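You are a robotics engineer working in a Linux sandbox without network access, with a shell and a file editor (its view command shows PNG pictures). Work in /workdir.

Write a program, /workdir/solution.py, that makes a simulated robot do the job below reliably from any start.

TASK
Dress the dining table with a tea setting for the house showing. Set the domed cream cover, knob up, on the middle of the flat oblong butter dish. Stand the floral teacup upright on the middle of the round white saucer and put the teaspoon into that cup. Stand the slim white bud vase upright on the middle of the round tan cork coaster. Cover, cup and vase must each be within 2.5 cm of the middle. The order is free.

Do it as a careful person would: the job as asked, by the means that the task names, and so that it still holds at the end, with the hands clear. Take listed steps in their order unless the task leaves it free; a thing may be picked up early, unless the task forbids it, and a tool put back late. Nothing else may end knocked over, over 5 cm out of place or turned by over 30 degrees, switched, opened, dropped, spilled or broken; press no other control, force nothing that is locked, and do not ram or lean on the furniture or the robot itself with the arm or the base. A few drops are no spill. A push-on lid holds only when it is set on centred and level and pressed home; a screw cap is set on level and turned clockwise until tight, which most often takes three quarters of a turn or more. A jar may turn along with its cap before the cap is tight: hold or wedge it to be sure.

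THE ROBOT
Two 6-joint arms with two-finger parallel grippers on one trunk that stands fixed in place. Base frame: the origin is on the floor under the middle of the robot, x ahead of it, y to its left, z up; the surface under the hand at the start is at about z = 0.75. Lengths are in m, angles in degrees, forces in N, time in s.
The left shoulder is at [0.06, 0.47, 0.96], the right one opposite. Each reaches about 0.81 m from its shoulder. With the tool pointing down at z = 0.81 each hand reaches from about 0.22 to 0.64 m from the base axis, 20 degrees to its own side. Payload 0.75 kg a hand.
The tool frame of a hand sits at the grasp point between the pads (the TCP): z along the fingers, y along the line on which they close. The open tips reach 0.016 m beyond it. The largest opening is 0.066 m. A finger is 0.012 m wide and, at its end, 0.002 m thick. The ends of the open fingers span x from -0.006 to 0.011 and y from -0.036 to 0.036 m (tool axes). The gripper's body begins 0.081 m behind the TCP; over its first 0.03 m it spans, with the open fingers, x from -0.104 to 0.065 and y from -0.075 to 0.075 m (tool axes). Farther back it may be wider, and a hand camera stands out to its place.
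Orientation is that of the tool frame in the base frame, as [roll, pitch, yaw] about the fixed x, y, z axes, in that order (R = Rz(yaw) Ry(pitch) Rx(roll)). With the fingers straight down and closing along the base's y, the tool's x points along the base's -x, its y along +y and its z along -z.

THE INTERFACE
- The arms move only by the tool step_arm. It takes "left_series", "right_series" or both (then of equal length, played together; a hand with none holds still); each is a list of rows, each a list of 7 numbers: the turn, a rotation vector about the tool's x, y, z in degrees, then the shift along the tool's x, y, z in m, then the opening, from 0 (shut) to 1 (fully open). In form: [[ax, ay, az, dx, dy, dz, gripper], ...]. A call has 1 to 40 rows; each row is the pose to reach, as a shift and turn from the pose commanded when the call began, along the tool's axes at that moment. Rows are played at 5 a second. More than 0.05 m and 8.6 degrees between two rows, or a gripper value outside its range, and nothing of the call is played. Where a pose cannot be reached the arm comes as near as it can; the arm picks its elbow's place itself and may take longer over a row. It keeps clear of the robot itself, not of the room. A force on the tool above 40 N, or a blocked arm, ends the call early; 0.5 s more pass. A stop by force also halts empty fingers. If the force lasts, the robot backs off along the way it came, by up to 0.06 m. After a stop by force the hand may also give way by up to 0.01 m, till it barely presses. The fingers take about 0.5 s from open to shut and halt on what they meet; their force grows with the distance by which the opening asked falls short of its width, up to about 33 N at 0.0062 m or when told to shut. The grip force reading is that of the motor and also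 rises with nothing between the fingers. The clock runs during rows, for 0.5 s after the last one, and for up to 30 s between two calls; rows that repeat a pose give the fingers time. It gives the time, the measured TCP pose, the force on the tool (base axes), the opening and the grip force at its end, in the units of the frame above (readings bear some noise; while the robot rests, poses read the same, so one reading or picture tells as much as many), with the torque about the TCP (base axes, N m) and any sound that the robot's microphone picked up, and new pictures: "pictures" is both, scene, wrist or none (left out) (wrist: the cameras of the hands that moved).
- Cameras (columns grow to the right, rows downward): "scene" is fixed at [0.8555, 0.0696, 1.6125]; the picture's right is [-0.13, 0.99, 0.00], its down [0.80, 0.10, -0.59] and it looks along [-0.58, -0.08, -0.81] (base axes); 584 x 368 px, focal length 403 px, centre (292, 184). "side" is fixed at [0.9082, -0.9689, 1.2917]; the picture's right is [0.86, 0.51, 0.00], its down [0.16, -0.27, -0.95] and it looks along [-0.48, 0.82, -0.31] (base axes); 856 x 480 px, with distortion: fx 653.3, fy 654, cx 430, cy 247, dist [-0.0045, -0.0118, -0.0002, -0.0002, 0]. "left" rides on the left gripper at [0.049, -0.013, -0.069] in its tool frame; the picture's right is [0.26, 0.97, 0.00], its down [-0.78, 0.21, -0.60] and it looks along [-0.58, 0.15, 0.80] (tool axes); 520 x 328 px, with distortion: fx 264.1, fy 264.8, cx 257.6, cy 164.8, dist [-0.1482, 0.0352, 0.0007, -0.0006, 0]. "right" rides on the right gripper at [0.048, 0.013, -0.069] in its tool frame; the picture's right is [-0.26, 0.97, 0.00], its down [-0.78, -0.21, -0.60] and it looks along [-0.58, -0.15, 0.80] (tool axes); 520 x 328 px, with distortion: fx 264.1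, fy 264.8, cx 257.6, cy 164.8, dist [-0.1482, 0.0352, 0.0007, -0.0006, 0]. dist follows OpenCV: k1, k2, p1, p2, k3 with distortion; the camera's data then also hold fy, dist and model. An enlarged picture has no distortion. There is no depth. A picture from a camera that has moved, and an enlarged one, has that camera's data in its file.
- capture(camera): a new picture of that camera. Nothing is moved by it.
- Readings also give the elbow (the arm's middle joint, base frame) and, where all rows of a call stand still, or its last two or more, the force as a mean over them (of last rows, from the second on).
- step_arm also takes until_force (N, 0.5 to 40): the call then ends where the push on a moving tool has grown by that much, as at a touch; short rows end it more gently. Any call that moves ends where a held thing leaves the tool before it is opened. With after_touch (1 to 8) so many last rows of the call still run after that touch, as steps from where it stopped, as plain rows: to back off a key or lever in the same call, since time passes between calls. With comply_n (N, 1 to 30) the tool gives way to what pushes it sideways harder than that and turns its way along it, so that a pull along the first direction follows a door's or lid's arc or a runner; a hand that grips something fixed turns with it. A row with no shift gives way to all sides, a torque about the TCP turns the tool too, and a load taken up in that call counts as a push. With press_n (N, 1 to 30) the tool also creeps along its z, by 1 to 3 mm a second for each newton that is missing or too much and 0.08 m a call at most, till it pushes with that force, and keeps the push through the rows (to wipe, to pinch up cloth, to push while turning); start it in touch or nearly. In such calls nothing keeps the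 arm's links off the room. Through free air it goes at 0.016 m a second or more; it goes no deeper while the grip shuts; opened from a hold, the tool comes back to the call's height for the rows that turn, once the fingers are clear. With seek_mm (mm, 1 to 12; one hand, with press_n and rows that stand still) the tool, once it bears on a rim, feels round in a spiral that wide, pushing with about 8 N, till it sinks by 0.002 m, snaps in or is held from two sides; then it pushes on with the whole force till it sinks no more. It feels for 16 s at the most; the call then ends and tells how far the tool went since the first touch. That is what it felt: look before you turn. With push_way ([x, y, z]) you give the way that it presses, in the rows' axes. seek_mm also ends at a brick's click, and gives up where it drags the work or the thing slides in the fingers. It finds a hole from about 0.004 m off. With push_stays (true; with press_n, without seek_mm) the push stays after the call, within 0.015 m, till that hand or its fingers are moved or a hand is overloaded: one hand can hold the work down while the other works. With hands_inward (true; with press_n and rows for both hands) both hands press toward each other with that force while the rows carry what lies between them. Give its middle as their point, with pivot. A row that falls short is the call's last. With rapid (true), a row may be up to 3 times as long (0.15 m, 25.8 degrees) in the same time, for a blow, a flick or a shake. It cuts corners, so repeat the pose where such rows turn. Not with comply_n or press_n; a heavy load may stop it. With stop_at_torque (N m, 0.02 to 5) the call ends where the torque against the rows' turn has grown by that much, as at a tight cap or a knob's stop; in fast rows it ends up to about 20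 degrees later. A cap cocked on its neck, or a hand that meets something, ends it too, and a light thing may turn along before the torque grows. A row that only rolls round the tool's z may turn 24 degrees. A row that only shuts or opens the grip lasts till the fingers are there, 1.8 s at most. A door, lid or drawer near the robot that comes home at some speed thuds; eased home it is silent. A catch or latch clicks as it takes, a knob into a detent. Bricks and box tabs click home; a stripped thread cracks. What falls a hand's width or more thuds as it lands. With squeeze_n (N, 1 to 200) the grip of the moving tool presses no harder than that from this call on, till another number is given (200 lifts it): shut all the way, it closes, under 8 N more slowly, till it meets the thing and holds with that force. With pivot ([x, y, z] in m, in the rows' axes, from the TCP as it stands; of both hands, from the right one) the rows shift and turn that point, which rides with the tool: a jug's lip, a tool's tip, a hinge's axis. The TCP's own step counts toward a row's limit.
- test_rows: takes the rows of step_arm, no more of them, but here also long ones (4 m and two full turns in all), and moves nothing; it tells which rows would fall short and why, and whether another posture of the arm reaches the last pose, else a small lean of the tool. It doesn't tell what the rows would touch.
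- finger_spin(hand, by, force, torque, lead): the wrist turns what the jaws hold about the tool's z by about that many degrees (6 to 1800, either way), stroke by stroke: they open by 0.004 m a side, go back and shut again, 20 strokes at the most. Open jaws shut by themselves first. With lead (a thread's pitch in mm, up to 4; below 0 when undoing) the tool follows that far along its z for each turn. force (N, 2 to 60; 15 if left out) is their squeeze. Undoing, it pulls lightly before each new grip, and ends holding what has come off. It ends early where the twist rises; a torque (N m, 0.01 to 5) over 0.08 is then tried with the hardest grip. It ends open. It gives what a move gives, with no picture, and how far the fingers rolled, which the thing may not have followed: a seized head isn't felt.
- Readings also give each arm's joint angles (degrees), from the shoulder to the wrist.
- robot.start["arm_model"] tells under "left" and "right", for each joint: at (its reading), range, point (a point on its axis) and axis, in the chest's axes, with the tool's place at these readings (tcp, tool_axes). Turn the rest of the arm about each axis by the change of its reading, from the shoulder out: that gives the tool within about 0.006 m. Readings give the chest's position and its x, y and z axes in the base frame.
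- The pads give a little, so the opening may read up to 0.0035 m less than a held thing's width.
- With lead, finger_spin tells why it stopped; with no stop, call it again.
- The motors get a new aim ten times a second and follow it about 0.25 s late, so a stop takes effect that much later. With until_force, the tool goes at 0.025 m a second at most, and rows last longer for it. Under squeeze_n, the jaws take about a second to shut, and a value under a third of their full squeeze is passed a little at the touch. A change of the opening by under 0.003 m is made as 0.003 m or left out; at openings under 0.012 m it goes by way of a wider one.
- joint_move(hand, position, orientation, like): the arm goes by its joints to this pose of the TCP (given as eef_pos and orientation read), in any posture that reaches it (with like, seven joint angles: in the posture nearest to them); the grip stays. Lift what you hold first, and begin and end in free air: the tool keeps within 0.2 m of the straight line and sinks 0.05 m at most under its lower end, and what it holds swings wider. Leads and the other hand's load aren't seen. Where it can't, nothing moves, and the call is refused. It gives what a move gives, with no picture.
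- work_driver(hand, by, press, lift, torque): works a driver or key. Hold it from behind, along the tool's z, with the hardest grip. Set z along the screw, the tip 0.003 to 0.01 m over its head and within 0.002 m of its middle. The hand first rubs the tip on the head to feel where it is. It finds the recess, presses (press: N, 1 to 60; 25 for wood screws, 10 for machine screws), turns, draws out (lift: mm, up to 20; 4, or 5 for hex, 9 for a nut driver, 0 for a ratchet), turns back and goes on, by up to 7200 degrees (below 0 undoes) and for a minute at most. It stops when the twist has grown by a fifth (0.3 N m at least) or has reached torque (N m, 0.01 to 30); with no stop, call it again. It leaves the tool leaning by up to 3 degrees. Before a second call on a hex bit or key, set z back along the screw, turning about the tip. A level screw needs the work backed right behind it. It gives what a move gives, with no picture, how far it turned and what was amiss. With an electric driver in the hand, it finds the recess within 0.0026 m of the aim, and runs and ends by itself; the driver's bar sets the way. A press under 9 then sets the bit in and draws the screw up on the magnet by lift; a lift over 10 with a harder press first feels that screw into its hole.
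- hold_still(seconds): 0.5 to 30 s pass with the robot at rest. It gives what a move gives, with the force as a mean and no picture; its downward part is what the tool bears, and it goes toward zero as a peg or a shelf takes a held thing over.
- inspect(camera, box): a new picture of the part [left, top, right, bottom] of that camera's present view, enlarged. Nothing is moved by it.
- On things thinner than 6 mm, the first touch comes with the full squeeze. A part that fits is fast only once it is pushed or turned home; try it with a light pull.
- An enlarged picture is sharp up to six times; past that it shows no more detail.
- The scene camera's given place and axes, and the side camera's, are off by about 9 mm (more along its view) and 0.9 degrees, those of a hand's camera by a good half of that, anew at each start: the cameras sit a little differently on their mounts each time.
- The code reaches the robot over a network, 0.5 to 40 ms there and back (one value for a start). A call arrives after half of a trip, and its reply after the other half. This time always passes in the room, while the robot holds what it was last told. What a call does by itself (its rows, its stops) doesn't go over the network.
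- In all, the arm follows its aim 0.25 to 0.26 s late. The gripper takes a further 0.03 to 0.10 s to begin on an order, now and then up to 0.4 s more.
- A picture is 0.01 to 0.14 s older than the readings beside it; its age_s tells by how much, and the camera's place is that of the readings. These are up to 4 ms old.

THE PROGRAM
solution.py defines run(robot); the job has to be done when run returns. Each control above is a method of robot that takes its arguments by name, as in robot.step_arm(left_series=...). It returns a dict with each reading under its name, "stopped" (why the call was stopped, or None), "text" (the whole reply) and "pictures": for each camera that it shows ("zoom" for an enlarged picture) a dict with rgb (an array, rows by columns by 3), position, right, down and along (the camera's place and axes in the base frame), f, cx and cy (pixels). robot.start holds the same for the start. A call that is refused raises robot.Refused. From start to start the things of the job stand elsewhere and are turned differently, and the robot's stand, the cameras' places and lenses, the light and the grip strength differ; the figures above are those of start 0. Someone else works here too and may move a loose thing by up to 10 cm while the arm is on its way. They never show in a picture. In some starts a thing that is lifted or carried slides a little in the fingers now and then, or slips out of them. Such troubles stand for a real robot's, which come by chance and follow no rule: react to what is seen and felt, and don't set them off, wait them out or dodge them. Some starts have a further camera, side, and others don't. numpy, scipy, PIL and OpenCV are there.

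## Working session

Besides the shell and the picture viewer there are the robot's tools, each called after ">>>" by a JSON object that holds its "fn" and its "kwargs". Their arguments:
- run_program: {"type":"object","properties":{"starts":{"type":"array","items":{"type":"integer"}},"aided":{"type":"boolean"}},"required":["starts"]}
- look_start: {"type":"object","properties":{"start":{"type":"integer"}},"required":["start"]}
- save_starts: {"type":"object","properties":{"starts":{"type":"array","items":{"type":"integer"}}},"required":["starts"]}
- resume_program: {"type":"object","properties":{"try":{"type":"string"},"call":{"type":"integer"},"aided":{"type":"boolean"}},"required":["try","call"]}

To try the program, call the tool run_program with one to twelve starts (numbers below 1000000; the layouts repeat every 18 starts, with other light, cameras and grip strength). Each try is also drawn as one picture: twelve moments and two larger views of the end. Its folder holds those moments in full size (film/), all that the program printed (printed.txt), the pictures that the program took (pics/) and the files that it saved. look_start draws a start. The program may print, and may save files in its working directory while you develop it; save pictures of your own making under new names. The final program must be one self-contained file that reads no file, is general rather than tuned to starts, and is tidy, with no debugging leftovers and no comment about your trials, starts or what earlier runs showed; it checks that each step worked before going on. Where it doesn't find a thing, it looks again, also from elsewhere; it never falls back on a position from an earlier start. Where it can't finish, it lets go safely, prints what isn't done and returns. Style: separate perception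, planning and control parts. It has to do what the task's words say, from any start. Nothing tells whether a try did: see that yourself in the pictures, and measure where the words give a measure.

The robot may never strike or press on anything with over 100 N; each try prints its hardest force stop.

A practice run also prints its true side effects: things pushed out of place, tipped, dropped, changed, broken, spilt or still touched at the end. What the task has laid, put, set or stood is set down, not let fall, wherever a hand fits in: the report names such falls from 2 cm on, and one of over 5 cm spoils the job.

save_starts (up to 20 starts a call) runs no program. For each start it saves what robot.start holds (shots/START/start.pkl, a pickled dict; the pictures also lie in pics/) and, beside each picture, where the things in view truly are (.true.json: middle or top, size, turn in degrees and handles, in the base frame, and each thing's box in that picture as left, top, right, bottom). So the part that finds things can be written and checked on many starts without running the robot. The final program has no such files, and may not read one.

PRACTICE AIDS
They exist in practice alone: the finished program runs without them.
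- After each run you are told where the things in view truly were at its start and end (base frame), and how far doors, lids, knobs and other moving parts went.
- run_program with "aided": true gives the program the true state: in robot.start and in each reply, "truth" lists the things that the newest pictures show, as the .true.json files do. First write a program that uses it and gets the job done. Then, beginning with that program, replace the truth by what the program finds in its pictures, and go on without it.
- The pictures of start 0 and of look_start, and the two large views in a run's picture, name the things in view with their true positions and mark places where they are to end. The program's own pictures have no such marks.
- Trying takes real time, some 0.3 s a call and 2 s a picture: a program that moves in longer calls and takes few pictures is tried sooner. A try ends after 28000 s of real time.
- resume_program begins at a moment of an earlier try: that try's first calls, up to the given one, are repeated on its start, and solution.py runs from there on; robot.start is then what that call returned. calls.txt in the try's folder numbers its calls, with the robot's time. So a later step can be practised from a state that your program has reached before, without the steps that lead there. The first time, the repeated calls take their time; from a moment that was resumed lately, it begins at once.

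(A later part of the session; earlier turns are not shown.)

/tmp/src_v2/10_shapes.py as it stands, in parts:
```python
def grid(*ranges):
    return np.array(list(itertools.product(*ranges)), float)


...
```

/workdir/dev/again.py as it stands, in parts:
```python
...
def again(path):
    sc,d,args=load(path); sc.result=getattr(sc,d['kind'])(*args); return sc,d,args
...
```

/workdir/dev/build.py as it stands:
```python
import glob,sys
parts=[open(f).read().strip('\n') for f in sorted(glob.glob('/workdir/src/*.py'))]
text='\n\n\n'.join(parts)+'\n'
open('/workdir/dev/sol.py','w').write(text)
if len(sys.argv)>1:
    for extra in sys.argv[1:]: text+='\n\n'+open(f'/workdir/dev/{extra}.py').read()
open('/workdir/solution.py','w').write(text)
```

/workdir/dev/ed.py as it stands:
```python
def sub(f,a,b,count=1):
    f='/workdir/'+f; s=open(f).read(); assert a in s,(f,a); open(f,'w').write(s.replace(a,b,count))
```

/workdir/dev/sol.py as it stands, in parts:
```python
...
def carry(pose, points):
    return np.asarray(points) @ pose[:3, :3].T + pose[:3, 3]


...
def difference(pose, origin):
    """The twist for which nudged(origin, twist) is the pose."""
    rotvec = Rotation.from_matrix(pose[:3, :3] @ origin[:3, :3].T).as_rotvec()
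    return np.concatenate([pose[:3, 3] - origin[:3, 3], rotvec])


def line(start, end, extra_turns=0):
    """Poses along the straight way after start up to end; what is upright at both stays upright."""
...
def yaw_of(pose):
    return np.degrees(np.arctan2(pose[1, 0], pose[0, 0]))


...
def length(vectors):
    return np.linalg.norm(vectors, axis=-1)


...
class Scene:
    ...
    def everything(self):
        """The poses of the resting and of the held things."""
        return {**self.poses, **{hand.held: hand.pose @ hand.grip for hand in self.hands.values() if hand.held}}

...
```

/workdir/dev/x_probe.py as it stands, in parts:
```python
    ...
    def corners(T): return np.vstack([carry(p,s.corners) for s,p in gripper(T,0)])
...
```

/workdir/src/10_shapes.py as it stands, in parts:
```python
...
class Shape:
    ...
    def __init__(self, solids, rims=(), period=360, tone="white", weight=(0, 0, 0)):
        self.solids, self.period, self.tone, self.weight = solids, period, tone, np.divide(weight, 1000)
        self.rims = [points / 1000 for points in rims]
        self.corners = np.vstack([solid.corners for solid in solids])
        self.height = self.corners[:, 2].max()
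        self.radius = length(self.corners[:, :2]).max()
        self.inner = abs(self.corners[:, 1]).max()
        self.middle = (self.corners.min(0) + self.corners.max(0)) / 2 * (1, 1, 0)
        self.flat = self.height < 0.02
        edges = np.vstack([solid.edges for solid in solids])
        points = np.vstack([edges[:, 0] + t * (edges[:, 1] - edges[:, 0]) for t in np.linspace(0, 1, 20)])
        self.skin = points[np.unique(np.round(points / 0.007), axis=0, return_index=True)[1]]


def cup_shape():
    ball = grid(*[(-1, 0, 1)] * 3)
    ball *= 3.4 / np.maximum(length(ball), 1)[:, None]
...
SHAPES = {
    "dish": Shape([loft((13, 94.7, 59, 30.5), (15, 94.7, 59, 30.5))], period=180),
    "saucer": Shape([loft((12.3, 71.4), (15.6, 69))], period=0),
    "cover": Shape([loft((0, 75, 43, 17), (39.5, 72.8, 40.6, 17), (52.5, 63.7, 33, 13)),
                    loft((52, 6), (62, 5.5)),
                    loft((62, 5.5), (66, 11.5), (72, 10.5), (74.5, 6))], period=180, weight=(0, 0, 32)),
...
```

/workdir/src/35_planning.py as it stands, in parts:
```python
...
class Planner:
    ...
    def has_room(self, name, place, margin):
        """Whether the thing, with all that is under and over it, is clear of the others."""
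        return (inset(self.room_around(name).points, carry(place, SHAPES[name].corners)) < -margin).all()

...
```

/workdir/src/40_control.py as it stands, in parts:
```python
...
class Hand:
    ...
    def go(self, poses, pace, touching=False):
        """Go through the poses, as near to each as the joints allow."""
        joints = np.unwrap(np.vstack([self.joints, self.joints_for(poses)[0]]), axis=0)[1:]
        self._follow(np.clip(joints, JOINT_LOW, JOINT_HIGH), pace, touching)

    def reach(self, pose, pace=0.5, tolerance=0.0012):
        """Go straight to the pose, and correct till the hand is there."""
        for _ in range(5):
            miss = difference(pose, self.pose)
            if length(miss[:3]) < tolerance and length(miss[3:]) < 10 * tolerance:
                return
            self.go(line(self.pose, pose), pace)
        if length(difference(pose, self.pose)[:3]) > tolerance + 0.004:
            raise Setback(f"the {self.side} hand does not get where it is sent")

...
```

>>> {"fn": "run_program", "kwargs": {"starts": [0,16,33,2,9,13,5,7], "aided": true}}

```text
start 0: the program ran to its end; ended at 476 s after 252 calls; force stops 0; side effects: none; picture: runs/025_start0/film.png
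truly, at the start (base frame, m): butter dish lid middle [0.555, 0.227, 0.787], turned 90.0 degrees; butter dish top [0.576, -0.008, 0.756], turned 94.0 degrees; floral teacup middle [0.325, 0.196, 0.783], turned 0.0 degrees; saucer top [0.39, 0.047, 0.755], turned 0.0 degrees; teaspoon middle [0.337, -0.064, 0.757], turned 5.0 degrees; bud vase middle [0.516, -0.227, 0.825], turned -13.0 degrees; coaster top [0.358, -0.203, 0.756], turned 74.0 degrees; coaster middle [0.358, -0.203, 0.753], turned 74.0 degrees; gold-rimmed saucer middle [0.39, 0.047, 0.759], turned 0.0 degrees; butter dish middle [0.576, -0.008, 0.758], turned 94.0 degrees
truly, at the end (base frame, m): butter dish lid middle [0.579, -0.008, 0.794], turned 94.0 degrees; floral teacup middle [0.403, 0.045, 0.788], turned -1.0 degrees; saucer top [0.39, 0.047, 0.755], turned 0.0 degrees; teaspoon middle [0.361, 0.053, 0.81], turned -15.0 degrees; bud vase middle [0.357, -0.203, 0.831], turned -6.0 degrees; coaster top [0.358, -0.203, 0.756], turned 74.0 degrees; coaster middle [0.358, -0.203, 0.753], turned 74.0 degrees
own drop of the cover
the cover has slipped from the fingers
own drop of the cup
the cup has slipped from the fingers
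own drop of the spoon
the spoon has slipped from the fingers
own drop of the spoon
the spoon has slipped from the fingers
done: set the cover on the butter dish
done: stand the cup on the saucer
done: put the spoon into the cup
done: stand the vase on the coaster
end: cover 3 cup 2 spoon 43 vase 1
looks 52 cpu 171

start 16: the program ran to its end; ended at 515 s after 278 calls; force stops 0; side effects: none; picture: runs/025_start16/film.png
truly, at the start (base frame, m): butter dish lid middle [0.525, 0.286, 0.787], turned 90.0 degrees; butter dish top [0.532, 0.003, 0.756], turned 95.0 degrees; floral teacup middle [0.314, 0.343, 0.783], turned 0.0 degrees; saucer top [0.339, 0.06, 0.755], turned 0.0 degrees; teaspoon middle [0.319, -0.05, 0.757], turned 0.0 degrees; bud vase middle [0.496, -0.257, 0.825], turned -82.0 degrees; coaster top [0.347, -0.217, 0.756], turned 33.0 degrees; gold-rimmed saucer middle [0.339, 0.06, 0.759], turned 0.0 degrees; coaster middle [0.347, -0.217, 0.753], turned 33.0 degrees; butter dish middle [0.532, 0.003, 0.758], turned 95.0 degrees
truly, at the end (base frame, m): butter dish lid middle [0.542, 0.007, 0.794], turned -85.0 degrees; floral teacup middle [0.349, 0.059, 0.788], turned -16.0 degrees; saucer top [0.339, 0.06, 0.755], turned 0.0 degrees; teaspoon middle [0.305, 0.072, 0.811], turned -16.0 degrees; bud vase middle [0.345, -0.218, 0.831], turned -83.0 degrees; coaster top [0.347, -0.217, 0.756], turned 33.0 degrees; coaster middle [0.347, -0.217, 0.753], turned 33.0 degrees
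the table has changed on the way to the cover
own drop of the cover
the cover has slipped from the fingers
own drop of the cup
the cup has slipped from the fingers
own drop of the spoon
the spoon has slipped from the fingers
own drop of the spoon
the spoon has slipped from the fingers
done: set the cover on the butter dish
done: stand the cup on the saucer
done: put the spoon into the cup
done: stand the vase on the coaster
end: cover 6 cup 5 spoon 46 vase 2
looks 56 cpu 157

start 33: the program ran to its end; ended at 716 s after 336 calls; force stops 0; side effects: none; picture: runs/025_start33/film.png
truly, at the start (base frame, m): butter dish lid middle [0.592, 0.312, 0.787], turned 90.0 degrees; butter dish top [0.609, -0.013, 0.756], turned 98.0 degrees; floral teacup middle [0.545, 0.172, 0.783], turned 0.0 degrees; saucer top [0.359, 0.133, 0.755], turned 98.0 degrees; teaspoon middle [0.384, -0.019, 0.757], turned -23.0 degrees; bud vase middle [0.596, -0.276, 0.825], turned 33.0 degrees; coaster top [0.424, -0.291, 0.756], turned 165.0 degrees; coaster middle [0.424, -0.291, 0.753], turned 165.0 degrees; gold-rimmed saucer middle [0.359, 0.133, 0.759], turned 98.0 degrees; butter dish middle [0.609, -0.013, 0.758], turned 98.0 degrees
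truly, at the end (base frame, m): butter dish lid middle [0.613, -0.015, 0.794], turned 96.0 degrees; floral teacup middle [0.37, 0.13, 0.788], turned -12.0 degrees; saucer top [0.359, 0.133, 0.755], turned 98.0 degrees; teaspoon middle [0.332, 0.148, 0.81], turned -27.0 degrees; bud vase middle [0.419, -0.292, 0.831], turned 35.0 degrees; coaster top [0.424, -0.291, 0.756], turned 165.0 degrees; coaster middle [0.424, -0.291, 0.753], turned 165.0 degrees
own drop of the cover
the cover has slipped from the fingers
the left arm did not finish a move: stopped in row 15 (left hand): the held thing left the tool; the commanded pose is now the measured one
the cover has slipped from the fingers
own drop of the cup
the cup has slipped from the fingers
own drop of the spoon
the spoon has slipped from the fingers
the table has changed on the way to the spoon
own drop of the spoon
the spoon has slipped from the fingers
done: set the cover on the butter dish
done: stand the cup on the saucer
done: put the spoon into the cup
done: stand the vase on the coaster
end: cover 4 cup 3 spoon 42 vase 5
looks 61 cpu 345

start 2: the program ran to its end; ended at 535 s after 300 calls; force stops 0; side effects: none; picture: runs/025_start2/film.png
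truly, at the start (base frame, m): butter dish lid middle [0.566, 0.16, 0.787], turned 90.0 degrees; butter dish top [0.56, -0.138, 0.756], turned 14.0 degrees; floral teacup middle [0.402, 0.188, 0.783], turned 0.0 degrees; saucer top [0.35, 0.001, 0.755], turned -18.0 degrees; teaspoon middle [0.336, -0.228, 0.757], turned -85.0 degrees; bud vase middle [0.551, -0.29, 0.825], turned -82.0 degrees; coaster top [0.418, -0.385, 0.756], turned 77.0 degrees; coaster middle [0.418, -0.385, 0.753], turned 77.0 degrees; butter dish middle [0.56, -0.138, 0.758], turned 14.0 degrees; gold-rimmed saucer middle [0.35, 0.001, 0.759], turned -18.0 degrees
truly, at the end (base frame, m): butter dish lid middle [0.562, -0.134, 0.794], turned 13.0 degrees; butter dish top [0.56, -0.138, 0.756], turned 14.0 degrees; floral teacup middle [0.361, -0.003, 0.788], turned -10.0 degrees; saucer top [0.35, 0.001, 0.755], turned -18.0 degrees; teaspoon middle [0.353, 0.03, 0.811], turned -98.0 degrees; bud vase middle [0.417, -0.384, 0.831], turned -88.0 degrees; coaster top [0.418, -0.385, 0.756], turned 77.0 degrees; coaster middle [0.418, -0.385, 0.753], turned 77.0 degrees
own drop of the cover
the cover has slipped from the fingers
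the table has changed on the way to the cover
own drop of the cup
the cup has slipped from the fingers
the table has changed on the way with the cup
own drop of the spoon
the spoon has slipped from the fingers
own drop of the spoon
the spoon has slipped from the fingers
done: set the cover on the butter dish
done: stand the cup on the saucer
done: put the spoon into the cup
done: stand the vase on the coaster
end: cover 4 cup 3 spoon 34 vase 1
looks 67 cpu 159

start 9: the program ran to its end; ended at 482 s after 261 calls; force stops 0; side effects: none; picture: runs/025_start9/film.png
truly, at the start (base frame, m): butter dish lid middle [0.705, 0.13, 0.787], turned 90.0 degrees; butter dish top [0.59, -0.042, 0.756], turned 90.0 degrees; floral teacup middle [0.428, 0.163, 0.783], turned 0.0 degrees; saucer top [0.44, -0.012, 0.755], turned 0.0 degrees; teaspoon middle [0.321, -0.168, 0.757], turned 109.0 degrees; bud vase middle [0.587, -0.192, 0.825], turned 31.0 degrees; coaster top [0.444, -0.235, 0.756], turned 34.0 degrees; coaster middle [0.444, -0.235, 0.753], turned 34.0 degrees; gold-rimmed saucer middle [0.44, -0.012, 0.759], turned 0.0 degrees; butter dish middle [0.59, -0.042, 0.758], turned 90.0 degrees
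truly, at the end (base frame, m): butter dish lid middle [0.593, -0.042, 0.794], turned 89.0 degrees; floral teacup middle [0.451, -0.012, 0.788], turned 13.0 degrees; saucer top [0.44, -0.012, 0.755], turned 0.0 degrees; teaspoon middle [0.468, -0.024, 0.811], turned 165.0 degrees; bud vase middle [0.444, -0.235, 0.831], turned 22.0 degrees; coaster top [0.444, -0.235, 0.756], turned 34.0 degrees; coaster middle [0.444, -0.235, 0.753], turned 34.0 degrees
own drop of the cover
the cover has slipped from the fingers
own drop of the cup
the cup has slipped from the fingers
own drop of the spoon
the spoon has slipped from the fingers
own drop of the spoon
the spoon has slipped from the fingers
done: set the cover on the butter dish
done: stand the cup on the saucer
done: put the spoon into the cup
done: stand the vase on the coaster
end: cover 3 cup 4 spoon 21 vase 0
looks 52 cpu 168

start 13: the program ran to its end; ended at 528 s after 266 calls; force stops 0; side effects: none; picture: runs/025_start13/film.png
truly, at the start (base frame, m): butter dish lid middle [0.642, 0.286, 0.787], turned 90.0 degrees; butter dish top [0.59, -0.041, 0.756], turned 90.0 degrees; floral teacup middle [0.349, 0.145, 0.783], turned 0.0 degrees; saucer top [0.434, 0.002, 0.755], turned 85.0 degrees; teaspoon middle [0.326, -0.213, 0.757], turned 71.0 degrees; bud vase middle [0.549, -0.316, 0.825], turned -99.0 degrees; coaster top [0.439, -0.277, 0.756], turned 177.0 degrees; coaster middle [0.439, -0.277, 0.753], turned 177.0 degrees; gold-rimmed saucer middle [0.434, 0.002, 0.759], turned 85.0 degrees; butter dish middle [0.59, -0.041, 0.758], turned 90.0 degrees
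truly, at the end (base frame, m): butter dish lid middle [0.593, -0.042, 0.794], turned 92.0 degrees; floral teacup middle [0.443, -0.006, 0.788], turned -23.0 degrees; saucer top [0.434, 0.002, 0.755], turned 85.0 degrees; teaspoon middle [0.417, 0.025, 0.811], turned -69.0 degrees; bud vase middle [0.438, -0.278, 0.831], turned -103.0 degrees; coaster top [0.439, -0.277, 0.756], turned 177.0 degrees; coaster middle [0.439, -0.277, 0.753], turned 177.0 degrees
own drop of the cover
the cover has slipped from the fingers
own drop of the cup
the cup has slipped from the fingers
own drop of the spoon
the spoon has slipped from the fingers
own drop of the spoon
the spoon has slipped from the fingers
done: set the cover on the butter dish
done: stand the cup on the saucer
done: put the spoon into the cup
done: stand the vase on the coaster
end: cover 3 cup 5 spoon 40 vase 1
looks 52 cpu 202

start 5: the program ran to its end; ended at 653 s after 364 calls; force stops 0; side effects: none; picture: runs/025_start5/film.png
truly, at the start (base frame, m): butter dish lid middle [0.537, 0.227, 0.787], turned 90.0 degrees; butter dish top [0.568, -0.087, 0.756], turned 98.0 degrees; floral teacup middle [0.378, 0.209, 0.783], turned 0.0 degrees; saucer top [0.327, 0.008, 0.755], turned 141.0 degrees; teaspoon middle [0.37, -0.152, 0.757], turned 0.0 degrees; bud vase middle [0.519, -0.273, 0.825], turned 120.0 degrees; coaster top [0.311, -0.293, 0.756], turned -179.0 degrees; gold-rimmed saucer middle [0.327, 0.008, 0.759], turned 141.0 degrees; coaster middle [0.311, -0.293, 0.753], turned -179.0 degrees; butter dish middle [0.568, -0.087, 0.758], turned 98.0 degrees
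truly, at the end (base frame, m): butter dish lid middle [0.568, -0.083, 0.794], turned 99.0 degrees; floral teacup middle [0.338, 0.009, 0.788], turned 5.0 degrees; saucer top [0.327, 0.008, 0.755], turned 141.0 degrees; teaspoon middle [0.318, 0.038, 0.812], turned -81.0 degrees; bud vase middle [0.31, -0.293, 0.831], turned 123.0 degrees; coaster top [0.311, -0.293, 0.756], turned -179.0 degrees; coaster middle [0.311, -0.293, 0.753], turned -179.0 degrees
own drop of the cover
the cover has slipped from the fingers
own drop of the cup
the cup has slipped from the fingers
own drop of the spoon
the spoon has slipped from the fingers
own drop of the spoon
the spoon has slipped from the fingers
the right hand does not get where it is sent
done: set the cover on the butter dish
done: stand the cup on the saucer
done: put the spoon into the cup
done: stand the vase on the coaster
end: cover 4 cup 3 spoon 35 vase 1
looks 64 cpu 245

start 7: the program ran to its end; ended at 675 s after 395 calls; force stops 0; side effects: none; picture: runs/025_start7/film.png
truly, at the start (base frame, m): butter dish lid middle [0.537, 0.187, 0.787], turned 90.0 degrees; butter dish top [0.574, -0.064, 0.756], turned 84.0 degrees; floral teacup middle [0.38, 0.136, 0.783], turned 0.0 degrees; saucer top [0.363, -0.024, 0.755], turned 103.0 degrees; teaspoon middle [0.347, -0.163, 0.757], turned -178.0 degrees; bud vase middle [0.564, -0.222, 0.825], turned 8.0 degrees; coaster top [0.428, -0.266, 0.756], turned 100.0 degrees; gold-rimmed saucer middle [0.363, -0.024, 0.759], turned 103.0 degrees; coaster middle [0.428, -0.266, 0.753], turned 100.0 degrees; butter dish middle [0.574, -0.064, 0.758], turned 84.0 degrees
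truly, at the end (base frame, m): butter dish lid middle [0.58, -0.067, 0.794], turned 84.0 degrees; butter dish top [0.576, -0.068, 0.756], turned 84.0 degrees; floral teacup middle [0.373, -0.024, 0.788], turned -13.0 degrees; saucer top [0.363, -0.024, 0.755], turned 103.0 degrees; teaspoon middle [0.388, -0.01, 0.81], turned -164.0 degrees; bud vase middle [0.429, -0.264, 0.831], turned 10.0 degrees; coaster top [0.428, -0.266, 0.756], turned 100.0 degrees; coaster middle [0.428, -0.266, 0.753], turned 100.0 degrees
own drop of the cover
the cover has slipped from the fingers
the left hand does not get where it is sent
the left hand does not get where it is sent
own drop of the cup
the cup has slipped from the fingers
own drop of the spoon
the spoon has slipped from the fingers
the table has changed on the way to the spoon
own drop of the spoon
the spoon has slipped from the fingers
done: set the cover on the butter dish
done: stand the cup on the saucer
done: put the spoon into the cup
done: stand the vase on the coaster
end: cover 4 cup 5 spoon 21 vase 2
looks 77 cpu 185
```

```bash
cd /workdir && for s in 5 7; do echo "== $s"; grep -B7 -A1 "SETBACK in reach the" runs/025_start$s/log.txt | grep -v "   err" | cut -c1-230 | head -26; done; echo == 33; grep -B14 -A6 "STOPPED" runs/025_start33/log.txt | grep -v "   err" | cut -c1-300 | head -30
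```

```text
== 5
[289 534s] reach miss [-0.4  1.1  1.1  0.1  0.  -0.1] cpu 0.0
[291 534s] LOOK 51 dis:-/- sau:85/- vas:-/- coa:98/- cov:-/- cup:81/92 spo:79/89
[291 534s]     right corr [ 0.3  1.7  3.  -0.7  0.2 -0.8] w 6.2 grip [ 4.2  0.9 -8.7] [ 0.1 -1.8  1.2] tilt 46.2
[291 534s] bring ok cpu 2.7
[296 543s] MOVED cup [0.338, 0.008, 0.788] -> [0.335, 0.01, 0.791] yaw 5.0 5.0 tilt 5
[296 543s] SETBACK in reach the right hand does not get where it is sent
[296 543s] SETBACK in set_down the right hand does not get where it is sent
== 7
[52 117s]     left corr [ 1.  -0.6  1.3 -0.4  0.5  0.3] w 21.1 grip [-0.2  0.5  0.3] [-0.1 -0.1 -0. ] tilt 0.6
[53 119s] reach miss [-1.   1.  -0.   0.2  0.4 -0.1] cpu 0.0
[55 119s] LOOK 11 dis:97/98 sau:96/- vas:-/- cup:-/- coa:-/- spo:-/- cov:94/97
[55 119s]     left corr [ 0.4  0.3  0.7  0.1  0.3 -0.1] w 21.1 grip [ 0.  -0.1 -0.1] [-0.1 -0.   0. ] tilt 0.3
[55 119s] bring ok cpu 2.2
[60 128s] SETBACK in reach the left hand does not get where it is sent
[60 128s] SETBACK in set_down the left hand does not get where it is sent
--
[69 138s]     left corr [-0.4  0.  -0.3 -0.  -0.2 -0.4] w 21.1 grip [ 0.3 -0.3 -0.1] [ 0.1  0.2 -0.2] tilt 0.7
[71 142s] reach miss [ 0.6  0.9 -0.2  0.   0.1  0.1] cpu 0.0
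[73 142s] LOOK 14 dis:97/98 sau:96/- vas:-/- cup:-/- coa:-/- spo:-/- cov:96/95
[73 142s]     left corr [ 0.5 -0.   1.  -0.2  0.2  0.1] w 21.1 grip [ 0.2 -0.3 -0. ] [ 0.1  0.2 -0.2] tilt 0.5
[73 142s] bring ok cpu 1.9
[78 151s] SETBACK in reach the left hand does not get where it is sent
[78 151s] SETBACK in set_down the left hand does not get where it is sent
== 33
[41 136s] reach miss [-0.2 -0.3  0.1  0.   0.1 -0.1] cpu 0.0
[43 136s] LOOK 9 dis:98/- sau:98/- vas:84/- cup:89/89 coa:76/- spo:63/- cov:91/89
[43 136s]     left corr [-0.2 -0.6 -0.4  0.1 -0.3 -0.1] w 52.4
[45 140s] reach miss [-0.2 -0.   0.6 -0.1  0.1  0.1] cpu 0.0
[46 142s] shut width 22.6 z 821.9 tips 55.5 sag [-0.1  0.5  0.3 -0.4  0.4 -0.3] cpu 0.0
[46 142s] pick_up ok cpu 2.0
[47 144s] MOVED cover [0.592, 0.312, 0.787] -> [0.588, 0.314, 0.798] yaw 89.0 89.0 tilt 1
[48 146s] MOVED cover [0.588, 0.314, 0.798] -> [0.592, 0.313, 0.81] yaw 89.0 89.0 tilt 1
[48 146s] reach miss [ 0.5 -0.6  2.6 -0.1 -0.2 -0.1] cpu 0.0
[50 146s] LOOK 10 dis:98/- sau:98/- vas:83/49 cup:87/93 coa:74/- spo:62/- cov:91/83
[50 146s]     left corr [-0.7 -0.3 -0.5 -0.1  0.1  1.1] w 22.6 grip [-0.2 -2.2  0.8] [0.3 0.5 0.7] tilt 2.0
[50 146s] safest_path heights 3 3 3 3 3 3 3 3 3 4 5 5 5 5 5 5 5 4 4 4 4 4 3 cpu 1.0
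[51 152s] STOPPED stopped in row 15 (left hand): the held thing left the tool; the commanded pose is now the measured one | time: 151.8 left_eef_pos: [0.6844, 0.1735, 0.8584] left_orientation: [176.8, 46.7, 133.2] left_ft_force: [12.2, -5.0, 0.0] left_ft_torque: [0.15, 0.31, -0.21] left_gripper_widt
[51 152s] SETBACK in bring the left arm did not finish a move: stopped in row 15 (left hand): the held thing left the tool; the commanded pose is now the measured one
[52 154s] shut width 0.0 z 863.1 tips 96.6 sag [0.  0.8 0.  0.  0.  0. ] cpu 0.0
[52 154s] SETBACK in deliver the cover has slipped from the fingers
[53 155s] open width 30.1 z 862.8 cpu 0.0
[59 163s] find spoon spots 4 -> [384. -17. 750.] 0.72 cpu 2.7
[60 163s] find cover spots 4 -> [673. 225. 750.] 0.93 cpu 1.9
```

```bash
cd /workdir && awk '/^\[4[0-9] /,/^\[105 /' runs/025_start7/log.txt | grep -v "find " | cut -c1-210 | head -70; echo; awk '/^\[28[0-9] /,/^\[315 /' runs/025_start5/log.txt | grep -v "find " | cut -c1-210 | head -50
```

```text
[41 102s] reach miss [ 0.3 -0.5  0.  -0.3 -0.  -0.1] cpu 0.0
[43 102s] LOOK 8 dis:99/- sau:98/- vas:83/- cup:85/- coa:90/- spo:74/- cov:94/97
[43 102s]     left corr [ 0.4  0.7  0.5 -0.1 -0.1 -0. ] w 52.1
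[43 102s]     err [-1.4  2.   0. ] 
[44 104s] reach miss [-0.3  0.6 -0.6  0.1 -0.   0.2] cpu 0.0
[45 106s] shut width 21.1 z 823.0 tips 55.5 sag [ 0.   0.6 -0.1 -1.  -0.2  0.2] cpu 0.0
[45 106s] pick_up ok cpu 2.3
[46 108s] MOVED cover [0.548, 0.183, 0.788] -> [0.544, 0.186, 0.795] yaw 95.0 95.0 tilt 2
[47 109s] MOVED cover [0.544, 0.186, 0.795] -> [0.546, 0.184, 0.808] yaw 95.0 95.0 tilt 1
[47 109s] reach miss [ 1.  -0.1  4.5 -0.3 -0.6  0.1] cpu 0.0
[49 109s] LOOK 9 dis:99/- sau:98/- vas:83/- cup:89/- coa:90/- spo:75/- cov:95/97
[49 109s]     left corr [-0.3  0.6 -1.4 -0.1 -0.2 -0. ] w 21.1 grip [ 0.  -0.1  0.1] [ 0.1 -0.6 -0.8] tilt 0.3
[49 109s]     err [-1.4  2.  -0. ] cov[ 0.  -0.7 -1. ]t1
[49 109s] safest_path heights 3 2 3 3 2 3 3 3 3 3 3 3 3 cpu 0.8
[52 117s] LOOK 10 dis:97/98 sau:96/- vas:-/- cup:-/- coa:-/- spo:-/- cov:93/95
[52 117s]     left corr [ 1.  -0.6  1.3 -0.4  0.5  0.3] w 21.1 grip [-0.2  0.5  0.3] [-0.1 -0.1 -0. ] tilt 0.6
[52 117s]     err [-2.2  2.  -0. ] 
[53 119s] reach miss [-1.   1.  -0.   0.2  0.4 -0.1] cpu 0.0
[55 119s] LOOK 11 dis:97/98 sau:96/- vas:-/- cup:-/- coa:-/- spo:-/- cov:94/97
[55 119s]     left corr [ 0.4  0.3  0.7  0.1  0.3 -0.1] w 21.1 grip [ 0.  -0.1 -0.1] [-0.1 -0.   0. ] tilt 0.3
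[55 119s]     err [-2.2  1.7 -0. ] cov[ 0.8 -0.5 -0.1]t1
[55 119s] bring ok cpu 2.2
[60 128s] SETBACK in reach the left hand does not get where it is sent
[60 128s] SETBACK in set_down the left hand does not get where it is sent
[61 130s] shut width 21.1 z 832.0 tips 64.4 sag [-0.2 -0.1  0.5 -1.1 -0.6  0.3] cpu 0.0
[64 135s] reach miss [-0.3  1.2  2.3 -0.1 -0.2  0.1] cpu 0.0
[66 135s] LOOK 12 dis:99/99 sau:95/- vas:83/- cup:95/- coa:88/- spo:78/- cov:87/90
[66 135s]     left corr [ 0.2  0.6 -0.1  0.1  0.1 -0.1] w 21.1 grip [ 0.8 -7.3  0.4] [-4.2 -1.5  0.5] tilt 7.5
[66 135s]     err [-2.3  1.7  0. ] cov[ 0.5 -1.  -0. ]t9
[66 135s] safest_path heights 3 3 3 cpu 0.6
[69 138s] LOOK 13 dis:97/- sau:95/- vas:-/- cup:-/- coa:-/- spo:-/- cov:96/97
[69 138s]     left corr [-0.4  0.  -0.3 -0.  -0.2 -0.4] w 21.1 grip [ 0.3 -0.3 -0.1] [ 0.1  0.2 -0.2] tilt 0.7
[69 138s]     err [-2.2  2.   0. ] cov[ 0.6 -1.2 -0.1]t1
[71 142s] reach miss [ 0.6  0.9 -0.2  0.   0.1  0.1] cpu 0.0
[73 142s] LOOK 14 dis:97/98 sau:96/- vas:-/- cup:-/- coa:-/- spo:-/- cov:96/95
[73 142s]     left corr [ 0.5 -0.   1.  -0.2  0.2  0.1] w 21.1 grip [ 0.2 -0.3 -0. ] [ 0.1  0.2 -0.2] tilt 0.5
[73 142s]     err [-2.3  2.   0. ] cov[ 1.1 -0.8  0.6]t1
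[73 142s] bring ok cpu 1.9
[78 151s] SETBACK in reach the left hand does not get where it is sent
[78 151s] SETBACK in set_down the left hand does not get where it is sent
[79 152s] MOVED dish [0.574, -0.064, 0.762] -> [0.574, -0.065, 0.758] yaw 84.0 84.0 tilt 0
[79 152s] shut width 21.1 z 832.9 tips 65.8 sag [ 0.1 -0.6 -0.2 -0.9  0.4 -0.2] cpu 0.0
[83 159s] reach miss [ 0.6 -1.   4.8 -0.5 -0.4  0.1] cpu 0.0
[85 159s] LOOK 15 dis:99/98 sau:96/- vas:83/- cup:92/- coa:89/- spo:76/- cov:86/88
[85 159s]     left corr [ 0.7 -0.6 -0.9  0.1 -0.1 -0. ] w 21.1 grip [ 0.1 -5.1  1.4] [-2.7  0.4 -1.5] tilt 5.3
[85 159s]     err [-2.3  2.1  0. ] cov[ 1.3 -0.9  1.1]t7
[85 159s] safest_path heights 3 3 3 cpu 0.6
[88 163s] LOOK 16 dis:97/- sau:96/- vas:-/- cup:-/- coa:-/- spo:-/- cov:94/90
[88 163s]     left corr [-1.   0.  -1.4  0.4 -0.2 -0.3] w 21.1 grip [ 0.5 -1.4 -0.2] [ 0.1 -0.2  0.2] tilt 0.9
[88 163s]     err [-2.3  2.1  0. ] cov[ 1.  -0.9  0.2]t2
[93 172s] reach miss [ 1.1 -1.1  5.  -0.3 -0.2  0. ] cpu 0.0
[95 172s] LOOK 17 dis:97/- sau:97/- vas:-/- cup:-/- coa:-/- spo:-/- cov:96/90
[95 172s]     left corr [-0.4  0.6 -0.1 -0.1 -0.2  0.1] w 21.1 grip [-0.4  0.7  0. ] [ 0.   0.1 -0.2] tilt 1.1
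[95 172s]     err [-2.  2.  0.] cov[ 0.5 -0.1  0.3]t1
[95 172s] bring ok cpu 2.0
[100 179s] reach miss [-0.6  1.2 -2.6  0.3  0.2  0. ] cpu 0.0
[102 182s] open width 51.9 z 822.0 cpu 0.0
[104 182s] LOOK 18 dis:97/96 sau:97/- vas:-/- cup:-/- coa:-/- spo:-/- cov:87/92
[104 182s]     left corr [-0.2  0.4  0.6 -0.2 -0.1  0.3] w 51.9
[104 182s]     err [-2.3  2.5  0. ] 
[104 182s] set_down ok cpu 0.5
[104 182s] deliver ok cpu 8.9
[109 191s] LOOK 19 dis:98/94/96 sau:98/97/95 vas:82/88/86 cup:84/78/86 coa:83/89/97 spo:74/79/80 cov:84/72/82
[109 191s]     left corr [ 0.4  0.2 -0.7  0.   0.2  0.3] w 65.9
[109 191s]     right corr [-0.6 -0.3  0.3  0.  -0.   0. ] w 65.9
[109 191s]     err [-1.9  2.6  0. ] spo[-2.9  1.1  0.2]
[109 191s] plan cover none cpu 0.8
[109 191s] plan cover none cpu 0.9
[109 191s] plan cover none cpu 1.0
[109 191s] plan cup left goal [359. -21. 755.] tilt 10 q [-52.  30.  50.  -9.  67. -20.] cpu 0.1

[280 512s] reach miss [ 0.4  0.9 -0.4  0.2 -0.1  0.2] cpu 0.0
[282 515s] shut width 6.2 z 766.2 tips 0.1 sag [ 0.  -0.1  0.1  0.1 -0.5 -0. ] cpu 0.0
[282 515s] pick_up ok cpu 16.1
[283 517s] MOVED spoon [0.38, -0.119, 0.758] -> [0.379, -0.12, 0.771] yaw 20.0 20.0 tilt 17
[283 517s] reach miss [ 0.9  0.8  6.6  0.4 -0.3  0.1] cpu 0.0
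[285 517s] LOOK 49 dis:92/- sau:95/99 vas:86/- coa:92/- cov:80/- cup:77/- spo:40/98
[285 517s]     right corr [ 0.3  0.6 -0.9 -0.3 -0.2 -0. ] w 6.2 grip [ -7.3 -26.9  -5.9] [-6.8 -5.8 32.6] tilt 28.8
[285 517s]     err [-0.2  6.2 -0. ] sau[ 1.6 -2.3 -1.2] spo[ -0.9   4.5 -34.8]t17
[285 517s] safest_path heights -3 -2 -1 1 2 2 2 2 3 5 5 5 6 8 9 9 9 9 9 9 cpu 0.9
[288 526s] LOOK 50 dis:-/- sau:83/- vas:-/- coa:97/- cov:-/- cup:86/73 spo:80/63
[288 526s]     right corr [ 3.8 -1.  -0.9  0.8  1.4  0.1] w 6.2 grip [15.1 22.9 23. ] [  5.7   6.9 -33.9] tilt 30.1
[288 526s]     err [-0.   6.2 -0. ] spo[ 0.  -2.6 -2.5]t31
[289 534s] reach miss [-0.4  1.1  1.1  0.1  0.  -0.1] cpu 0.0
[291 534s] LOOK 51 dis:-/- sau:85/- vas:-/- coa:98/- cov:-/- cup:81/92 spo:79/89
[291 534s]     right corr [ 0.3  1.7  3.  -0.7  0.2 -0.8] w 6.2 grip [ 4.2  0.9 -8.7] [ 0.1 -1.8  1.2] tilt 46.2
[291 534s]     err [ 0.8  6.2 -0. ] spo[ 1.5 -0.5 -0.4]t43
[291 534s] bring ok cpu 2.7
[296 543s] MOVED cup [0.338, 0.008, 0.788] -> [0.335, 0.01, 0.791] yaw 5.0 5.0 tilt 5
[296 543s] SETBACK in reach the right hand does not get where it is sent
[296 543s] SETBACK in set_down the right hand does not get where it is sent
[297 545s] shut width 6.2 z 838.3 tips 70.2 sag [ 0.1  1.2  0.5  0.4 -0.2 -0.1] cpu 0.0
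[298 550s] MOVED cup [0.335, 0.01, 0.791] -> [0.338, 0.009, 0.788] yaw 5.0 5.0 tilt 0
[298 550s] reach miss [ 0.7 -0.4 -1.5 -0.2  0.1  0.2] cpu 0.0
[300 550s] LOOK 52 dis:88/- sau:79/- vas:85/- coa:95/- cov:82/- cup:76/- spo:84/93
[300 550s]     right corr [ 0.5  0.9 -0.  -0.1  0.  -0.1] w 6.2 grip [-1.   0.9 -1.3] [4.  0.4 0.4] tilt 43.8
[300 550s]     err [ 0.8  6.2 -0. ] spo[ 4.2 -1.3 -2.1]t41
[300 550s] safest_path heights 9 9 9 8 6 6 8 9 9 9 cpu 0.9
[303 556s] LOOK 53 dis:-/- sau:84/- vas:-/- coa:97/- cov:-/- cup:84/- spo:88/93
[303 556s]     right corr [ 0.7 -0.9  0.1  0.   0.1 -0.4] w 6.2 grip [-0.4  2.1 -1.3] [-2.7 -0.6  0.9] tilt 43.1
[303 556s]     err [ 0.9  6.2 -0. ] spo[ 2.  -0.1 -1.9]t44
[307 564s] reach miss [ 0.5  0.8  1.2  0.1 -0.   0.1] cpu 0.0
[309 564s] LOOK 54 dis:-/- sau:85/- vas:-/- coa:97/- cov:-/- cup:78/93 spo:86/92
[309 564s]     right corr [-0.3 -0.6 -1.6  0.5  0.1 -0.5] w 6.2 grip [ 1.8  1.6 -2.4] [ 0.5 -0.5 -2. ] tilt 44.7
[309 564s]     err [ 0.4  6.2 -0. ] spo[ 3.3 -1.5 -1.8]t45
[309 564s] bring ok cpu 2.4
[312 570s] reach miss [ 0.1 -0.3  1.  -0.1 -0.  -0.1] cpu 0.0
[314 573s] open width 32.4 z 842.6 cpu 0.0
[316 573s] LOOK 55 dis:-/- sau:85/- vas:-/- coa:96/- cov:-/- cup:76/95 spo:81/93
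[316 573s]     right corr [-0.8 -1.7  1.4  1.1 -0.6 -0.4] w 32.4
[316 573s]     err [ 0.   6.9 -0. ] spo[ 1.9  0.  -0. ]t50
[316 573s] set_down ok cpu 0.7
[316 573s] deliver ok cpu 7.5
[322 583s] LOOK 56 dis:92/96/93 sau:79/98/95 vas:86/86/88 coa:94/85/97 cov:79/86/84 cup:76/82/74 spo:65/34/80
[322 583s]     left corr [ 0.3  0.  -0.1  0.  -0.  -0. ] w 65.9
[322 583s]     right corr [-1.2  1.4 -2.7 -0.3 -1.4  2.6] w 65.9
[322 583s]     err [ 0.1  7.1 -0. ] spo[ 2.6 -1.6 -4.5]t50
[322 583s] plan vase right goal [ 312. -285.  756.] tilt 0 q [ 36.  78. 112.  -1.  56.   2.] cpu 0.0
[325 597s] LOOK 57 dis:96/91 sau:79/- vas:86/96 coa:94/- cov:81/64 cup:76/- spo:67/-
[325 597s]     right corr [-1.5  1.   0.6  0.2  0.3 -0.1] w 65.9
[325 597s]     err [ 0.1  7.  -0. ] spo[ 2.6 -1.6 -4.5]t50
```

```bash
cd /workdir && grep "plan cover" runs/025_start7/log.txt | cut -c1-200 | head; cd dev; cat > /tmp/t.py <<'EOF'
import sys; sys.path.insert(0,'/workdir/dev')
from again import *
sc,d,args=again(f'/workdir/runs/025_start7/state11.pkl'); h=args[0]
print({k:(p[:3,3]*1e3,round(yaw_of(p))) for k,p in sc.everything().items()}, args[2], np.degrees(h.joints))
EOF
OMP_NUM_THREADS=1 python3 /tmp/t.py
```

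```text
[7 9s] plan cover none cpu 0.9
[7 9s] plan cover left goal [500.  75. 750.] tilt 15 q [-41.  31.  50.  -4.  57.  21.] cpu 1.0
[32 79s] plan cover none cpu 1.0
[32 79s] plan cover left goal [500.  75. 750.] tilt 15 q [-44.  31.  50.   6.  56. -16.] cpu 1.0
[109 191s] plan cover none cpu 0.8
[109 191s] plan cover none cpu 0.9
[109 191s] plan cover none cpu 1.0
[133 230s] plan cover left goal [450.  75. 750.] tilt 15 q [-51.  30.  49.  17.  70. -86.] cpu 0.7
[311 528s] plan cover right goal [575. -64. 756.] tilt 30 q [ 43.  24.  41. -21.  49.  48.] cpu 0.0
{'dish': (array([571.2, -64.4, 750. ]), 84), 'saucer': (array([359.9, -22.3, 750. ]), 2), 'vase': (array([ 561.8, -220.4,  750. ]), -2), 'cup': (array([364.8, 138.4, 750.1]), -2), 'coaster': (array([ 426.6, -263.4,  750. ]), 3), 'spoon': (array([ 343.2, -160.3,  750.4]), -177), 'cover': (array([501.7,  74. , 765.7]), 30)} [0.5 0.1 0.8] [-43.4  31.6  49.1   5.5  57.9 -15.4]
```

View /workdir/runs/025_start7/look11.jpg

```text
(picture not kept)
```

```bash
cd /workdir && export OMP_NUM_THREADS=1 && cat > /tmp/e.py <<'EOF'
import sys; sys.path.insert(0,'/workdir/dev')
from ed import sub
sub('src/10_shapes.py','''        self.skin = points[np.unique(np.round(points / 0.007), axis=0, return_index=True)[1]]
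''','''        self.skin = points[np.unique(np.round(points / 0.007), axis=0, return_index=True)[1]]
        if period == 180:   # an oblong thing is given the room for square corners
            low, high = self.corners.min(0), self.corners.max(0)
            self.skin = np.vstack([self.skin, grid((low[0], high[0]), (low[1], high[1]), [low[2]])])
''')
sub('src/35_planning.py','''carry(place, SHAPES[name].corners)) < -margin).all()''','''carry(place, SHAPES[name].skin)) < -margin).all()''')
sub('src/40_control.py','''        """Go straight to the pose, and correct till the hand is there."""
        for _ in range(5):
            miss = difference(pose, self.pose)
            if length(miss[:3]) < tolerance and length(miss[3:]) < 10 * tolerance:
                return
            self.go(line(self.pose, pose), pace)
        if length(difference(pose, self.pose)[:3]) > tolerance + 0.004:
            raise''','''        """Go straight to the pose, and correct till the hand is there or proves to be blocked."""
        sag, far, gaps = self.sag, tolerance + 0.004, []
        for _ in range(5):
            miss = difference(pose, self.pose)
            gaps.append(length(miss[:3]))
            if gaps[-1] < tolerance and length(miss[3:]) < 10 * tolerance:
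                return
            if len(gaps) > 2 and gaps[-1] > max(far, 0.8 * gaps[-2]):
                break
            self.go(line(self.pose, pose), pace)
        if length(difference(pose, self.pose)[:3]) > far:
            self.sag = sag
            raise''')
EOF
python3 /tmp/e.py; python3 dev/build.py x_debug && (cd dev && (PATHS=1 timeout 560 python3 t_plan.py plain 0 11 > /tmp/a4.txt & PATHS=1 timeout 560 python3 t_plan.py plain 11 18 > /tmp/b4.txt; wait; diff <(cat /tmp/a2.txt /tmp/b2.txt) <(cat /tmp/a4.txt /tmp/b4.txt)))
```

```text
6c6
<   5 | cov l t0/0 b53/44 p70 via H3 B43 | cov r t50/50 b43/54 p28 H4 B43 | cup l t10/10 b98/70 p48 H4 B56 | spo r t20/25 b102/48 p31 H9 B41 | vas r t0/0 b63/113 p55 H4 B59
---
>   5 | cov l t15/15 b68/55 p52 via H3 B54 | cov r t50/50 b41/38 p20 H4 B38 | cup l t10/10 b98/70 p48 H4 B56 | spo r t20/25 b102/48 p31 H9 B41 | vas r t0/0 b63/113 p55 H4 B59
8c8
<   7 | cov l t15/15 b63/51 p52 via H3 B50 | cov r t40/40 b32/38 p41 H4 B35 | cup l t10/10 b95/52 p43 H4 B49 | spo r t10/35 b77/73 p33 H9 B53 | vas r t15/15 b60/100 p42 H4 B56
---
>   7 | cup l t10/10 b95/52 p43 H4 B49 | cov l t0/0 b45/72 p61 via H3 B43 | cov r t40/40 b44/51 p33 H5 B44 | spo r t10/35 b77/73 p33 H9 B53 | vas r t15/15 b60/100 p42 H4 B56
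16c16
<  15 | cov l t50/50 b91/36 p22 21s H5 B33 | cup l t10/10 b50/76 p62 H4 B48 | spo l t0/45 b43/66 p69 H9 B42 | vas r t15/15 b57/103 p41 H4 B52
---
>  15 | cov l t50/50 b91/36 p22 18s H5 B33 | cup l t10/10 b50/76 p62 H4 B48 | spo l t0/45 b43/66 p69 H9 B42 | vas r t15/15 b57/103 p41 H4 B52
```

```bash
cd /workdir && python3 dev/build.py x_debug && awk 'length>120{print FILENAME": "FNR}' src/*.py; python3 -m pyflakes dev/sol.py 2>&1 | head
```

```text
python3.13: No module named pyflakes
```

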